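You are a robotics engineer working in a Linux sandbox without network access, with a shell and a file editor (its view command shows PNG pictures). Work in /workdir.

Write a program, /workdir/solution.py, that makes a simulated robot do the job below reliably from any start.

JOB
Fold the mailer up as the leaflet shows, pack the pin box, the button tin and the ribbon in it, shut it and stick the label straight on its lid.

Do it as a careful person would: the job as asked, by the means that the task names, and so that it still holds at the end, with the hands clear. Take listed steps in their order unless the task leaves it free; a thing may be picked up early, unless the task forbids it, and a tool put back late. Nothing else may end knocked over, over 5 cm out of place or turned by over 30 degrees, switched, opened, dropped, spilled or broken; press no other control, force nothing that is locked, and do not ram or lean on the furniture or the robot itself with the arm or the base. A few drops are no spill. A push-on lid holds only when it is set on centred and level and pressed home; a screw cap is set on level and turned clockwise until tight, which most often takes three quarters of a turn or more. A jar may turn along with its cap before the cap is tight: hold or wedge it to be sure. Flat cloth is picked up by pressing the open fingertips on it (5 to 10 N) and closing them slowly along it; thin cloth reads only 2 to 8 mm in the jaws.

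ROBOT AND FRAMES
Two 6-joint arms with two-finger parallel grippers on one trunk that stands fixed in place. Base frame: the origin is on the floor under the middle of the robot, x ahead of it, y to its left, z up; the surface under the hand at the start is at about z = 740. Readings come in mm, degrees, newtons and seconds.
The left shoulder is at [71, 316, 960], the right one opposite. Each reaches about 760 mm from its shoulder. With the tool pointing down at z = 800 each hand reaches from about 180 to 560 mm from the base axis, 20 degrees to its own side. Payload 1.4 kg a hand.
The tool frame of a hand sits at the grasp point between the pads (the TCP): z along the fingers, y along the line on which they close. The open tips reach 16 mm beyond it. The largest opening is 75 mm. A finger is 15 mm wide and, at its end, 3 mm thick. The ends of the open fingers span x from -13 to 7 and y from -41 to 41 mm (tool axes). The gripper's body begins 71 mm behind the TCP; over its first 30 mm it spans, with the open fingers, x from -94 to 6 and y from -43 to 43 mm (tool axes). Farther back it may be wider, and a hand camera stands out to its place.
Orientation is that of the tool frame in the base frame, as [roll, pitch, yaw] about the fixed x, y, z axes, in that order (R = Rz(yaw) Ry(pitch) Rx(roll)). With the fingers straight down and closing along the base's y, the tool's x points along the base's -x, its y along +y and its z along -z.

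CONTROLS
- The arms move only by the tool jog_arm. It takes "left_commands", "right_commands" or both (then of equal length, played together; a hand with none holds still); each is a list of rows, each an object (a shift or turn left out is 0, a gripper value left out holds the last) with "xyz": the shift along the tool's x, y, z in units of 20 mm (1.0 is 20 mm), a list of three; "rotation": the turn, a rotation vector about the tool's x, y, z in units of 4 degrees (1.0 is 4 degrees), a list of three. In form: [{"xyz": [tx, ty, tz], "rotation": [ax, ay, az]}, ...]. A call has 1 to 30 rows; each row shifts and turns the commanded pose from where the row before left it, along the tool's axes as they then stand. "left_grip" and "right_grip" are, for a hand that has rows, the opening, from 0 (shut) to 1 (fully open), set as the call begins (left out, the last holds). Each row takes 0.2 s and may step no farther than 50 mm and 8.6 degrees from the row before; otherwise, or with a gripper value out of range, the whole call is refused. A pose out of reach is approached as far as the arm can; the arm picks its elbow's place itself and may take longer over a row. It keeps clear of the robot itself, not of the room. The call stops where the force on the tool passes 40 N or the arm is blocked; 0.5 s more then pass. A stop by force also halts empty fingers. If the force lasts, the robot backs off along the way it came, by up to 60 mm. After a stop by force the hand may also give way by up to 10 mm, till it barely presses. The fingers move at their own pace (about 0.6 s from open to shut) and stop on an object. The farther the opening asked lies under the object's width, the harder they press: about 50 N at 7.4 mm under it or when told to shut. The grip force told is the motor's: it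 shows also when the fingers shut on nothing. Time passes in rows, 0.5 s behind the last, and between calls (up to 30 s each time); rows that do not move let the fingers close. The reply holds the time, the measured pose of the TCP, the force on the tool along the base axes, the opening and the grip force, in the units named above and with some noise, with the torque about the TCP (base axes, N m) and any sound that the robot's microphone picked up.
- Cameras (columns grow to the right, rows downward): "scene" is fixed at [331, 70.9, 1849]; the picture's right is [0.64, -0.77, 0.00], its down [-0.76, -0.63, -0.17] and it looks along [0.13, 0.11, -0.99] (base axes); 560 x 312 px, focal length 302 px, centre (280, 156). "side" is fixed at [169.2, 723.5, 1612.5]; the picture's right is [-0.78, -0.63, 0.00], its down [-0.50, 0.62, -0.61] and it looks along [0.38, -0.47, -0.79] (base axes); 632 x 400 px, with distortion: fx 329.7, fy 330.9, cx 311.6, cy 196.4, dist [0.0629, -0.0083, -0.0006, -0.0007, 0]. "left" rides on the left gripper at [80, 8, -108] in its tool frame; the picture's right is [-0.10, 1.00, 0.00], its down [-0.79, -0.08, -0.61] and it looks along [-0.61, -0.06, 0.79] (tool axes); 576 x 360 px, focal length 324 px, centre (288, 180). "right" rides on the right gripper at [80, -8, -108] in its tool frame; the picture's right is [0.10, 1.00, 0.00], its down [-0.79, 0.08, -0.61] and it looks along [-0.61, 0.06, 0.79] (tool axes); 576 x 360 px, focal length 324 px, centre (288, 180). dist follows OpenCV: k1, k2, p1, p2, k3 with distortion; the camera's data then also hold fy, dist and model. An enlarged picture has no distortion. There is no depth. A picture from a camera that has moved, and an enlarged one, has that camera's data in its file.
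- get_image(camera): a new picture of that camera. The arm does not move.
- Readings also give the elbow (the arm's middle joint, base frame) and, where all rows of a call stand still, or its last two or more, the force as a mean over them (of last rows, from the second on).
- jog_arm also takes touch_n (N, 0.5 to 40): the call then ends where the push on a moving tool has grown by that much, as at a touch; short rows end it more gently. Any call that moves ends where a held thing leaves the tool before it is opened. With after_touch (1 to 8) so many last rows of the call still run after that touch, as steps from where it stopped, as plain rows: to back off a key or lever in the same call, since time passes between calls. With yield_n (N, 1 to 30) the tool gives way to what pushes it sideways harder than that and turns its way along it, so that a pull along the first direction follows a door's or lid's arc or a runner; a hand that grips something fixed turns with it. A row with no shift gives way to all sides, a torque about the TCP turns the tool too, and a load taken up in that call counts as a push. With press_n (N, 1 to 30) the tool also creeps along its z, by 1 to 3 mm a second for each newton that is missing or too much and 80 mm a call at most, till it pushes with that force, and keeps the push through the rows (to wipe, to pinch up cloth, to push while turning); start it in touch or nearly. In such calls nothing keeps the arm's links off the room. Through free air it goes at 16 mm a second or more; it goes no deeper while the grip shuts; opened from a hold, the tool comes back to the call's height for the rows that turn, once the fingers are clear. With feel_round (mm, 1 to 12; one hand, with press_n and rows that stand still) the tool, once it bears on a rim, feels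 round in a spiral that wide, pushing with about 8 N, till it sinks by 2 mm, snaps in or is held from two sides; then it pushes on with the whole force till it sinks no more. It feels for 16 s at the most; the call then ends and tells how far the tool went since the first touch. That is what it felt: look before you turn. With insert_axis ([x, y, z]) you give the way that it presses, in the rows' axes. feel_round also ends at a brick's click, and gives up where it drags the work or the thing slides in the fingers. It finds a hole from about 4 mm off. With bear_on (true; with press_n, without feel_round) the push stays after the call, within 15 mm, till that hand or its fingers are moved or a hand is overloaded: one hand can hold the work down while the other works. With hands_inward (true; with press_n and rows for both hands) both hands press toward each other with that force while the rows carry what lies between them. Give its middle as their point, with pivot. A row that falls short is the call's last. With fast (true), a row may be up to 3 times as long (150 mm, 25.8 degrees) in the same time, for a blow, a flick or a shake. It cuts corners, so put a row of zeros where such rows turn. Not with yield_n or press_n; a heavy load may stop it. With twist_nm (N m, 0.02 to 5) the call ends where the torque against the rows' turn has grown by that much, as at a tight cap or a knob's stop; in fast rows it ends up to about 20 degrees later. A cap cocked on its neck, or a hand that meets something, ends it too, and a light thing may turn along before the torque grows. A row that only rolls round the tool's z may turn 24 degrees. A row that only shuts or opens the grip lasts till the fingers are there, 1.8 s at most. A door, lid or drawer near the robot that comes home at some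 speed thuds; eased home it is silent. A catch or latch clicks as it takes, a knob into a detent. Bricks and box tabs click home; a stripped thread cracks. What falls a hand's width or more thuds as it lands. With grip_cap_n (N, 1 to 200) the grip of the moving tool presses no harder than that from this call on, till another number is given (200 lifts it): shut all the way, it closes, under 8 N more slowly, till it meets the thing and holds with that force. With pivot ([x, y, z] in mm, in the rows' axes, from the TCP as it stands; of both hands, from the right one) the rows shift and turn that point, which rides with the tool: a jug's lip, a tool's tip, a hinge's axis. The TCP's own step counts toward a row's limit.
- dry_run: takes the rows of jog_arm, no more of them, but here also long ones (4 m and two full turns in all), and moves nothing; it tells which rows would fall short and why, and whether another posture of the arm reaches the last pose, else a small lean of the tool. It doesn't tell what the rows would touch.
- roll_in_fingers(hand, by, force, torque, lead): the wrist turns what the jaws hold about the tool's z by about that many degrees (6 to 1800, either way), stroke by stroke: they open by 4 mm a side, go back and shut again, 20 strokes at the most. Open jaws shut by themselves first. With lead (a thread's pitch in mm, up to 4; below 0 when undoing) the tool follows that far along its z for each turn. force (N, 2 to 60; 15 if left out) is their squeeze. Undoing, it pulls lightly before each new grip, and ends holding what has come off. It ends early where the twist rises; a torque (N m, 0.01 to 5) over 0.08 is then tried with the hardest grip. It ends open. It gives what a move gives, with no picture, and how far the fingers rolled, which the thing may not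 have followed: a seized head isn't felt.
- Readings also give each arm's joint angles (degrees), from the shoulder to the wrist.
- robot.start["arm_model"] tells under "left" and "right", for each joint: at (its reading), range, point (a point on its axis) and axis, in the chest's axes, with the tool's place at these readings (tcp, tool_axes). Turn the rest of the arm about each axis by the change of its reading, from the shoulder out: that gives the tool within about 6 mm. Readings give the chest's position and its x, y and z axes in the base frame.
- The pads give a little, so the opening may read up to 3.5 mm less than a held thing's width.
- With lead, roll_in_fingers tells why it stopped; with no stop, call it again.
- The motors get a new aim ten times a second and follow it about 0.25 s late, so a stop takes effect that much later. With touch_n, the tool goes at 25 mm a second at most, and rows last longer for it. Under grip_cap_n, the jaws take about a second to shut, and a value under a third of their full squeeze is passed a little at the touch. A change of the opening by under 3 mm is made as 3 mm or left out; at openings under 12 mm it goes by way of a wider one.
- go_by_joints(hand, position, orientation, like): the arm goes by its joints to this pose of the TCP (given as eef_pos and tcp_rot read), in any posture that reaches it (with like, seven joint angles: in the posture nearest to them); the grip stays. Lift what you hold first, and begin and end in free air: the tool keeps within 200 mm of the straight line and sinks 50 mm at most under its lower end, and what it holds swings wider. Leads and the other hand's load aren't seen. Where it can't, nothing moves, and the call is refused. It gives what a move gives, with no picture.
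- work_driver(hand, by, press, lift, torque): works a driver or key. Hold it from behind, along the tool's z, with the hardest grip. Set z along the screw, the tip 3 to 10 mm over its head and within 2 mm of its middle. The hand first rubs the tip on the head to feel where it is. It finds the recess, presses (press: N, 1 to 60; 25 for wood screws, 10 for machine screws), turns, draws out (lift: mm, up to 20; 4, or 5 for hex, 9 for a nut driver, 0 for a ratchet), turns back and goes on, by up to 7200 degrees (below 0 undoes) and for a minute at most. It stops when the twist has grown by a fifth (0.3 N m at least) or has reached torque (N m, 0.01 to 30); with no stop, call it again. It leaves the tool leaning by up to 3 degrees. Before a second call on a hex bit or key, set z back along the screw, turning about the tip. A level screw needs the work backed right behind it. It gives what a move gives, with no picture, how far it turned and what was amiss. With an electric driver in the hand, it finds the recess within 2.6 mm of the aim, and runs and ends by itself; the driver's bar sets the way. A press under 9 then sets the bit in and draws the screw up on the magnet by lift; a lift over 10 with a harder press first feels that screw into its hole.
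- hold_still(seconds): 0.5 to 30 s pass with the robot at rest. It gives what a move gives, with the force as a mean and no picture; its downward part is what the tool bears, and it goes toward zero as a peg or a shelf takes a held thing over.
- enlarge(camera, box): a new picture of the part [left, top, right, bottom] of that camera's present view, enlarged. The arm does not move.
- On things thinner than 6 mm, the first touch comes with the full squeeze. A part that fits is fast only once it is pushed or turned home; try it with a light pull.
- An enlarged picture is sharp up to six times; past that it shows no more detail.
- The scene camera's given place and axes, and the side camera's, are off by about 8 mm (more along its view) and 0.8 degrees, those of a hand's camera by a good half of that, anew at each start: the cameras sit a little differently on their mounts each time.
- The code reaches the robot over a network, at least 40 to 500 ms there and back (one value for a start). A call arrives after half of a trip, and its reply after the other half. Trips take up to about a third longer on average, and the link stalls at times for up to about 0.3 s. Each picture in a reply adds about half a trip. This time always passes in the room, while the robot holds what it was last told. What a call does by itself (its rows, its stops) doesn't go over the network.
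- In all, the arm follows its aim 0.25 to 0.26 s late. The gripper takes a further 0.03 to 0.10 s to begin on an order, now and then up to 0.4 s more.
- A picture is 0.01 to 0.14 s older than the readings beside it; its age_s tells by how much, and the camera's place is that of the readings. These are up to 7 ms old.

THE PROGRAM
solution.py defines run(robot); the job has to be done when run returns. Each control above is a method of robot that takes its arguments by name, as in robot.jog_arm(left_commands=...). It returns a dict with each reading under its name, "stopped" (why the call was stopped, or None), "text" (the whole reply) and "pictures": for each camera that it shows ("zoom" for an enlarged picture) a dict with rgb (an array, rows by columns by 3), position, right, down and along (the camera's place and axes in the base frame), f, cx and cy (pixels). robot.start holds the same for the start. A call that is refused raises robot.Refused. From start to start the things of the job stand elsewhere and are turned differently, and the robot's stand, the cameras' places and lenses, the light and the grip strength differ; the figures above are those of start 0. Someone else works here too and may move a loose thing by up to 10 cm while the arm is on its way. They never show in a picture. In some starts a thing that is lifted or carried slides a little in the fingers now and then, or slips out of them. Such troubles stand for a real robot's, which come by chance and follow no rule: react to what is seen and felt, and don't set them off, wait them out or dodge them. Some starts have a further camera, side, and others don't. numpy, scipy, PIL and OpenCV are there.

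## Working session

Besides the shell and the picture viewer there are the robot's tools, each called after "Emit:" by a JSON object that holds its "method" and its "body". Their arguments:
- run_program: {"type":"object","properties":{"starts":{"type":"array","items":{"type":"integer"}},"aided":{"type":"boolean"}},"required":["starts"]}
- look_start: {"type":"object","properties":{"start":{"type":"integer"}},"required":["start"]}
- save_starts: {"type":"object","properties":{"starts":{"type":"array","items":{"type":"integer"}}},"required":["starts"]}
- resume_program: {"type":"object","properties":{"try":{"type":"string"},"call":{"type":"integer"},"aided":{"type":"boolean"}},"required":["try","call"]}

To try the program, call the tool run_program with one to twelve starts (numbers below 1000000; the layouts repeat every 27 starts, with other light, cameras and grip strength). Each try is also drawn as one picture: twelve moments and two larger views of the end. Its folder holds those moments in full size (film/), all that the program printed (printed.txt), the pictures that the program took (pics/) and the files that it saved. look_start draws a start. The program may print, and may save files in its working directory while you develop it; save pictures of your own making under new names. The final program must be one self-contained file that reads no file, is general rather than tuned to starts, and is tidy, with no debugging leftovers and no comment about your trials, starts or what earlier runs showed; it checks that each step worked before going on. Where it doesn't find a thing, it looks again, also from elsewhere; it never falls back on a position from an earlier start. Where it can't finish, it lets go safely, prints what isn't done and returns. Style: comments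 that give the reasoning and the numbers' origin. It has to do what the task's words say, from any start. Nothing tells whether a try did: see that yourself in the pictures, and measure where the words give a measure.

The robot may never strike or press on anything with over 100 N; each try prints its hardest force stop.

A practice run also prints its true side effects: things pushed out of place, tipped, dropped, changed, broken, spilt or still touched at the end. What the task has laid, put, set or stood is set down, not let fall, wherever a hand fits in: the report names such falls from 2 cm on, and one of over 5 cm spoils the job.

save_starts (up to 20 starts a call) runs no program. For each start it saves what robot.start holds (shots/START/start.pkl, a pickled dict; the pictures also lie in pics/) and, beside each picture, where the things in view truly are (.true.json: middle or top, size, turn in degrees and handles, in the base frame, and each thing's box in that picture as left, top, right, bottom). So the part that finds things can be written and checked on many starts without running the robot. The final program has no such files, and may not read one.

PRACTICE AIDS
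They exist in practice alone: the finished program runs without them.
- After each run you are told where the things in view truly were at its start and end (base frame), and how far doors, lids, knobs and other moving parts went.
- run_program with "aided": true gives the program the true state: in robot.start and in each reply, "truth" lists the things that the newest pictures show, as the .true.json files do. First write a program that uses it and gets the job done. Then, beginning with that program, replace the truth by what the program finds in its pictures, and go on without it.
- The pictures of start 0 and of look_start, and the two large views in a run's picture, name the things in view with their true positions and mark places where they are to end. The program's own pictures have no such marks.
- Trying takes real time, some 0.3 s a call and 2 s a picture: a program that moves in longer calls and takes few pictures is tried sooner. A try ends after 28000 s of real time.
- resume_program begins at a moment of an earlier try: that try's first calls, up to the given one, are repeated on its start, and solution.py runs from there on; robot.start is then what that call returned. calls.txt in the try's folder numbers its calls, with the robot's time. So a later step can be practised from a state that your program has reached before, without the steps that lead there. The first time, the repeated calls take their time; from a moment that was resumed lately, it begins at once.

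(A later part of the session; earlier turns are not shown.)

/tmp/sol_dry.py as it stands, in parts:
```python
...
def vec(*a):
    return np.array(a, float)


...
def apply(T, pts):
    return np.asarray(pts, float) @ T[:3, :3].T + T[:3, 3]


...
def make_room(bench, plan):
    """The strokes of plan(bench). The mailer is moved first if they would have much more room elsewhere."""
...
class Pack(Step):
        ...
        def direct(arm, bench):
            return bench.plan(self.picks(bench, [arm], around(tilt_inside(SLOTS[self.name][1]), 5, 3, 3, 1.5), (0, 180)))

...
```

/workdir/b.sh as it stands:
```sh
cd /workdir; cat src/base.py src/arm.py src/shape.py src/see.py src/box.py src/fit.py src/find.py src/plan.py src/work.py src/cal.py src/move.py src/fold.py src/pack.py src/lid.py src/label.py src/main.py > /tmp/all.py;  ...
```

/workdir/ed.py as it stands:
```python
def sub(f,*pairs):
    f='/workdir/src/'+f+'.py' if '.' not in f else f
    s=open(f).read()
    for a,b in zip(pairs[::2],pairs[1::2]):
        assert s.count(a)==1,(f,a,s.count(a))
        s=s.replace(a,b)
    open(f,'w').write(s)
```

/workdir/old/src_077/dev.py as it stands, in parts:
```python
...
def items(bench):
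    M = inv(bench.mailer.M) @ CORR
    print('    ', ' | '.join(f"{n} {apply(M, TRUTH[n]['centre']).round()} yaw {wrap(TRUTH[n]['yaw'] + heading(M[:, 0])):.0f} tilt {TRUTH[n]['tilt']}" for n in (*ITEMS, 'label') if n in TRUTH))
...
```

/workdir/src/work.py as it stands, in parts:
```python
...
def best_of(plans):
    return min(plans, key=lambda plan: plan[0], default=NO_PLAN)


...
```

```bash
cd /workdir && grep -v "^  \*\|^    \|^  File\|^A try" /tmp/dry/20.txt | tail -32 | cut -c1-130; sed -n 52,160p src/pack.py
```

```text
  <> [444. 175.] -73  F=84 B=90 rfe=86 lfe=86 rbe=86 lbe=-7 RI=20 LI=20
== fold in the left back ear #0 call 282 real 163 cpu 162
  here inf free 7.0 best 7.8 after 1
  <> [398. 167.] -83  F=84 B=90 rfe=86 lfe=86 rbe=86 lbe=-7 RI=20 LI=20
  <> [398. 166.] -83  F=84 B=90 rfe=86 lfe=86 rbe=86 lbe=86 RI=20 LI=20
== raise the left side #0 call 317 real 171 cpu 169
  <> [398. 166.] -83  F=84 B=90 rfe=86 lfe=86 rbe=86 lbe=86 LO=50 RI=20
== raise the right side #0 call 335 real 172 cpu 171
  here inf free inf best 24.3 after 4
  <> [409. 175.] -103  F=84 B=90 rfe=86 lfe=86 rbe=86 lbe=86 LO=50 RI=20
  <> [409. 175.] -103  F=84 B=90 rfe=86 lfe=86 rbe=86 lbe=86 RO=50 LO=50
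== roll the right inner wall over #0 call 366 real 177 cpu 176
  here inf free 9.7 best 11.5 after 35
  <> [401. 256.] -80  F=84 B=90 rfe=86 lfe=86 rbe=86 lbe=86 RO=50 LO=50
  <> [400. 256.] -80  F=90 B=90 rfe=90 lfe=86 rbe=90 lbe=86 RO=90 LO=50
== roll the left inner wall over #0 call 403 real 194 cpu 193
  <> [400. 256.] -80  F=90 B=90 rfe=90 lfe=90 rbe=90 lbe=90 RO=90 LO=90
== pack the pin box #0 call 426 real 196 cpu 194
  TROUBLE the hands have no room for it @strokes_of self.do(*strokes_of(direct(arm, bench)), put)
== pack the pin box #0 call 427 real 198 cpu 197
  TROUBLE the hands have no room for it @strokes_of self.do(*strokes_of(direct(arm, bench)), put)
== pack the pin box #0 call 427 real 200 cpu 198
  TROUBLE the hands have no room for it @strokes_of self.do(*strokes_of(direct(arm, bench)), put)
== pack the pin box #0 call 427 real 202 cpu 200
  TROUBLE the hands have no room for it @strokes_of self.do(*strokes_of(direct(arm, bench)), put)
== pack the pin box #0 call 427 real 204 cpu 202
  TROUBLE the hands have no room for it @strokes_of self.do(*strokes_of(direct(arm, bench)), put)
Traceback (most recent call last):
Trouble: there is no room to pack the pin box

Stopped: there is no room to pack the pin box.
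Not done: pack the pin box, pack the button tin, pack the ribbon, fold the right lid wing, fold the left lid wing, fold the tuck f
        find_items(self.bench, **self.likely)
        self.likely = {}

    def taken(self, place):
        return any(np.hypot(*thing.T[:2, 3] - place) < 22 for name, thing in self.bench.packed.items() if name != self.name)

    def picks(self, bench, arms, tilts, turns):
        def make(turned, tilt):
            T = inv(bench.mailer.M) @ self.bench.where(self.name)
            key = clasp(T[:3, 3], heading(T[:, 0]) + turned, tilt, self.size[turned % 180 == 0])
            opened = key.moved(0, width=min(75, key.width + 24))
            return [opened.moved(45 * Z), opened.moved(22 * Z), opened, key, key.moved(45 * Z)]

        turns = range(0, 360, 15) if self.round else turns
        return variants(arms, make, [self.name, 'board'], side=1, turned=dict.fromkeys(turns, 0), tilt=tilts)

    def puts_in_mailer(self, arm):
        """Near a side wall the hand leans away from that too, as the fingers thicken upward; the thing then lands on its
        edge and settles by 5 mm. Where no place on the floor is left, it goes on top of the others."""
        def make(place, tilt, roll):
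            roll += place[0] / 4
            key = clasp(vec(*place, CARD + self.size[2] * self.taken(place)), -90 - roll / 3, tilt_inside(place[1]) + tilt, self.size[1], roll)
            return put_keys(key, out_of_mailer(key))

        places = [(u + du, v + dv) for u, v in SLOTS.values() for du, dv in ((0, 0), (-3, 0), (3, 0), (0, -4), (0, 3))]
        places = {place: np.hypot(*vec(*place) - SLOTS[self.name]) ** 0.5 + 12 * self.taken(place)
                  for place in places if abs(place[0]) + self.size[1] / 2 < 72}
        return variants([arm], make, [self.name], side=1, place=places, tilt=around(0, 3, 1, 1, 0.3), roll=around(0, 3, 1, 1))

    def puts_on_table(self, pick):
        """To a free place between the thing and the mailer, and turned so that it can be taken as packing needs it."""
        bench, M = self.bench, self.bench.mailer.M
        start = apply(inv(M), bench.where(self.name)[:3, 3]) * vec(1, 1, 0)
        taken = np.vstack([thing.points for other, thing in bench.things.items() if other != self.name] + [bench.mailer.points(PANELS)])
        spots = [t * start + (1 - t) * vec(np.sign(start[0]) * u, 0, 0) for t in (0.1, 0.3, 0.5) for u in (150, 200, 250, 320)]
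        spots = {tuple(spot): 0 for spot in spots if np.linalg.norm((taken - apply(M, spot))[:, :2], axis=1).min() > 55}

        def make(spot, toward):
            return put_keys(clasp(vec(*spot), toward, pick.how['tilt'], pick.keys[3].width), 40 * Z)

        towards = around(-90, 20, 4, 4) if pick.how['turned'] % 180 == 0 else {-140: 0, -40: 0, -160: 1, -20: 1}
        return variants([pick.arm], make, [self.name], side=1, spot=spots, toward=towards)

    def plan_tidying(self, bench):
        """No finger fits between a wall and an item that is too near it, so shut ones press on its top and draw it along."""
        start = bench.packed[self.name].T[:2, 3]
        shift = min((slot - start for slot in SLOTS.values()), key=lambda shift: np.hypot(*shift) + 100 * self.taken(start + shift))
        ahead = unit((*shift, 0.1))

        def make(tilt, roll):
            top, roll = vec(*start, CARD + self.size[2] - 2) + 9 * self.round * ahead, roll + start[0] / 4
            on_it = clasp(top, -90 - roll / 3, tilt_inside(start[1] + shift[1] / 2) + tilt, 0, roll)
            drawing, there = on_it.moved(0, push=1.8 * ahead - 4 * Z), on_it.moved((*shift, 8))
            return [on_it.moved(out_of_mailer(on_it)), on_it.moved(8 * Z), on_it.moved(0, push=-4 * Z), drawing, *[drawing.moved((*shift, 0))] * 2,
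                    there.moved(-8 * Z, push=-2 * Z), there, there.moved(out_of_mailer(on_it))]

        strokes = variants(bench.body.arms, make, list(ITEMS), side=1, tilt=around(0, 5, 2, 1, 0.3), roll=around(0, 5, 1, 1))
        return bench.plan_pair(strokes, functools.partial(on_side_wall, force=8))

    def tidy(self, stroke, holder):
        self.tidied += 1
        with self.bench.pressed(holder):
            self.bench.approach(stroke)
            self.bench.poise(stroke, stroke.keys[1])
            self.bench.go(stroke, *stroke.keys[2:], mm=5)
        self.likely = {self.name: self.bench.mailer.M @ shifted(self.bench.packed[self.name].T, stroke.keys[4].point - stroke.keys[3].point)}

    def attempt(self):
        def direct(arm, bench):
            return bench.plan(self.picks(bench, [arm], around(tilt_inside(SLOTS[self.name][1]), 5, 3, 3, 1.5), (0, 180)))

        def putting(supposed):
            """The mailer may be moved for that, but not into the way of the taking."""
            plan = supposed.plan(self.puts_in_mailer(arm))
            return NO_PLAN if plan[0] < np.inf and supposed.things and direct(arm, supposed)[0] > score + EFFORT else plan

        def anyhow(bench):
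            return self.picks(bench, bench.body.arms, around(18, 6, 6, 6, 0.3), (0, 90, 180, 270))

        bench = self.bench
        if self.name in bench.packed:
            return self.tidy(*make_room(bench, self.plan_tidying))
        if not bench.packed and not self.made:
            find_items(bench)
        if bench.plan(anyhow(bench))[0] > 12:
            make_room(bench, lambda supposed: supposed.plan(anyhow(supposed)))
        # An arm that reaches far across the other's side has little strength and aim left.
        across = bench.where(self.name)[1, 3] / 60
        score, arm = best_of([(direct(arm, bench)[0] + max(0, arm.side * across), arm) for arm in bench.body.arms])
        staged = NO_PLAN
        if score > 12:
            for first, pick in bench.ranked(anyhow(bench), {}, 3):
                staged = best_of([staged] + [(12 + first + second, pick, put) for second, put in bench.ranked(self.puts_on_table(pick), {})])
        if staged[0] < score:
            note('staged', *staged[1:]) #dev
            return self.do(*staged[1:])
        put, = make_room(bench, putting)
        self.do(*strokes_of(direct(arm, bench)), put)

    def do(self, pick, put):
        bench, arm = self.bench, pick.arm
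        bench.rest(bench.body.other(arm))
        bench.approach(pick)
        bench.body.settle(arm)
        T = bench.where(self.name)
        self.likely = {self.name: T}
        seen = bench.last_look(self.name, arm, T)
        # From so low the camera judges well what lies across its view, but not how far off it is.
        across = unit(arm.now[:3, 1] * vec(1, 1, 0))
```

```bash
cd /workdir && PYTHONPATH=. python3 - <<'E'
from ed import sub
sub('pack', '''        spots = [t * start + (1 - t) * vec(np.sign(start[0]) * u, 0, 0) for t in (0.1, 0.3, 0.5) for u in (150, 200, 250, 320)]
        spots = {tuple(spot): 0 for spot in spots if np.linalg.norm((taken - apply(M, spot))[:, :2], axis=1).min() > 55}
''', '''        spots = {tuple(t * start + (1 - t) * np.sign(start[0]) * u * X): 0 for t in (0.1, 0.3, 0.5) for u in (150, 200, 250, 320)}
        spots |= {(-np.sign(start[0]) * u, v, 0): 4 for u in (160, 200) for v in (-20, 10)}      # else at the mailer's other end
        spots = {spot: cost for spot, cost in spots.items() if np.linalg.norm((taken - apply(M, spot))[:, :2], axis=1).min() > 55}
''', '''        put, = make_room(bench, putting)
''', '''        if score == np.inf:     # the mailer itself is in the way
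            arm = make_room(bench, lambda supposed: best_of([direct(arm, supposed) for arm in bench.body.arms]))[0].arm
            score = direct(arm, bench)[0]
        put, = make_room(bench, putting)
''')
E
sed -n 68,84p src/work.py; sh b.sh; cp solution.py /tmp/sol_dry.py; SEED=1 SOL=/tmp/sol_dry.py timeout 560 python3 dry.py 20 26
```

```text
SWINGS = (40, -70, -35, 0)
NO_PLAN = (np.inf,)     # a plan is its score, the lower the better, followed by its strokes


def best_of(plans):
    return min(plans, key=lambda plan: plan[0], default=NO_PLAN)


def strokes_of(plan):
    if plan is NO_PLAN:
        raise NoRoom('the hands have no room for it')
    note(f'{plan[0]:.1f}', *plan[1:]) #dev
    return plan[1:]


class Bench:
26: 218s calls 636 sim 1407s moves 17 tries 25 troubles 0 staged 1 
20: 234s calls 637 sim 1371s moves 15 tries 27 troubles 0 staged 1 
```

```bash
cd /workdir && ls && wc -l src/*.py && cat exp.py && cat b.sh
```

```text
__pycache__
b.sh
cams.pkl
dry.py
dry1.py
e.py
e1.py
e2.py
e3.py
e4.py
e5.py
e6.py
ed.py
emodel.py
ex.py
exp.py
geo.py
lay.pkl
lay_plot.py
lf
lg
lib.py
m1.png
m2.png
maps.pkl
maps.py
mont.py
off.py
old
outl.py
ov
pics
pnp.py
pv
rect.png
rect.py
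rect2.py
runs
shots
show_true.py
sim2d.py
solution.py
src
start0
stats.py
stiff.py
swing.py
t.py
t1.py
t2.py
t20.py
t21.py
t22.py
t3.py
t4.py
t5.py
t50.py
t51.py
t6.py
t7.py
t8.py
t9.py
t_cal.py
t_fit.py
t_flex.py
t_hand.py
t_lay.py
tcal.py
ti.py
tips.py
track.py
v.py
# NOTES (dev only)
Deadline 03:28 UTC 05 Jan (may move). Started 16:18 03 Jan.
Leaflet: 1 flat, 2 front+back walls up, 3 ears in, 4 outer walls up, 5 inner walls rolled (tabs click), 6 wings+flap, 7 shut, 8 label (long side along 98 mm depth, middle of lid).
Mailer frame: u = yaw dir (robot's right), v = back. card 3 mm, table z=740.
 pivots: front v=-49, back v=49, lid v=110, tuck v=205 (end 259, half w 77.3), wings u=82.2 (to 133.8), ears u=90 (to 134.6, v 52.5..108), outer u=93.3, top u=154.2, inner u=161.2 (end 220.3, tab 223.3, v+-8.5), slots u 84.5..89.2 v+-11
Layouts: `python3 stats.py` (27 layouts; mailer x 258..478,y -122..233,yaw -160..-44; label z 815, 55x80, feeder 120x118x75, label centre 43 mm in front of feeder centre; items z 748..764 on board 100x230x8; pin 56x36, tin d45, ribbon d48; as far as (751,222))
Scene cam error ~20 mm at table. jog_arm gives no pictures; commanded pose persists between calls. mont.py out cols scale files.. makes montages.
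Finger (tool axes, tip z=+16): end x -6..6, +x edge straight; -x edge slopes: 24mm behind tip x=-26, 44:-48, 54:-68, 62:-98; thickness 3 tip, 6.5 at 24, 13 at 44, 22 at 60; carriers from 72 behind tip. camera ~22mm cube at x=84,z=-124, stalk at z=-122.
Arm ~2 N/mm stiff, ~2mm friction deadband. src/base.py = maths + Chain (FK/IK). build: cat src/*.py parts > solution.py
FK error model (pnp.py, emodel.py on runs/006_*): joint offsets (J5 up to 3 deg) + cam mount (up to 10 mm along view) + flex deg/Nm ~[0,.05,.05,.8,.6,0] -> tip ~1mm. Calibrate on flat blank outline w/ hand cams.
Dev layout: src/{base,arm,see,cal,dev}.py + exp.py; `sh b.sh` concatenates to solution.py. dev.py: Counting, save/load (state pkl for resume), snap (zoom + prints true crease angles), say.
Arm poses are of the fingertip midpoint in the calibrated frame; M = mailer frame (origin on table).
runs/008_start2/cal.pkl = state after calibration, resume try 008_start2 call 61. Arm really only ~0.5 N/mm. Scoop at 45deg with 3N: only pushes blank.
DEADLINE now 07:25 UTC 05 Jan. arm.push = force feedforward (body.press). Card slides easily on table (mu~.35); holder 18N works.
Edge lift WORKS: finger inner face at 15deg from vertical, tip on table, push 4N toward hinge, then raise (friction).
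Wrist roll: right hand tool x (camera side) can point +u, -v and diagonals between/around, NOT -u or +v; left mirrored. `python3 dry.py` runs solution.py on a kinematic stand-in (reach check).
   216 src/arm.py
   183 src/base.py
    65 src/box.py
   114 src/cal.py
   122 src/dev.py
    99 src/find.py
   139 src/fit.py
   392 src/fold.py
   145 src/label.py
   132 src/lid.py
    54 src/main.py
   232 src/move.py
   207 src/pack.py
    96 src/plan.py
   227 src/see.py
    69 src/shape.py
   512 src/work.py
  3004 total
STOP = None
cd /workdir; cat src/base.py src/arm.py src/shape.py src/see.py src/box.py src/fit.py src/find.py src/plan.py src/work.py src/cal.py src/move.py src/fold.py src/pack.py src/lid.py src/label.py src/main.py > /tmp/all.py; if [ "$1" = final ]; then grep -v "#dev$" /tmp/all.py > solution.py; else cat /tmp/all.py src/dev.py exp.py > solution.py; fi; python3 -m py_compile solution.py
```

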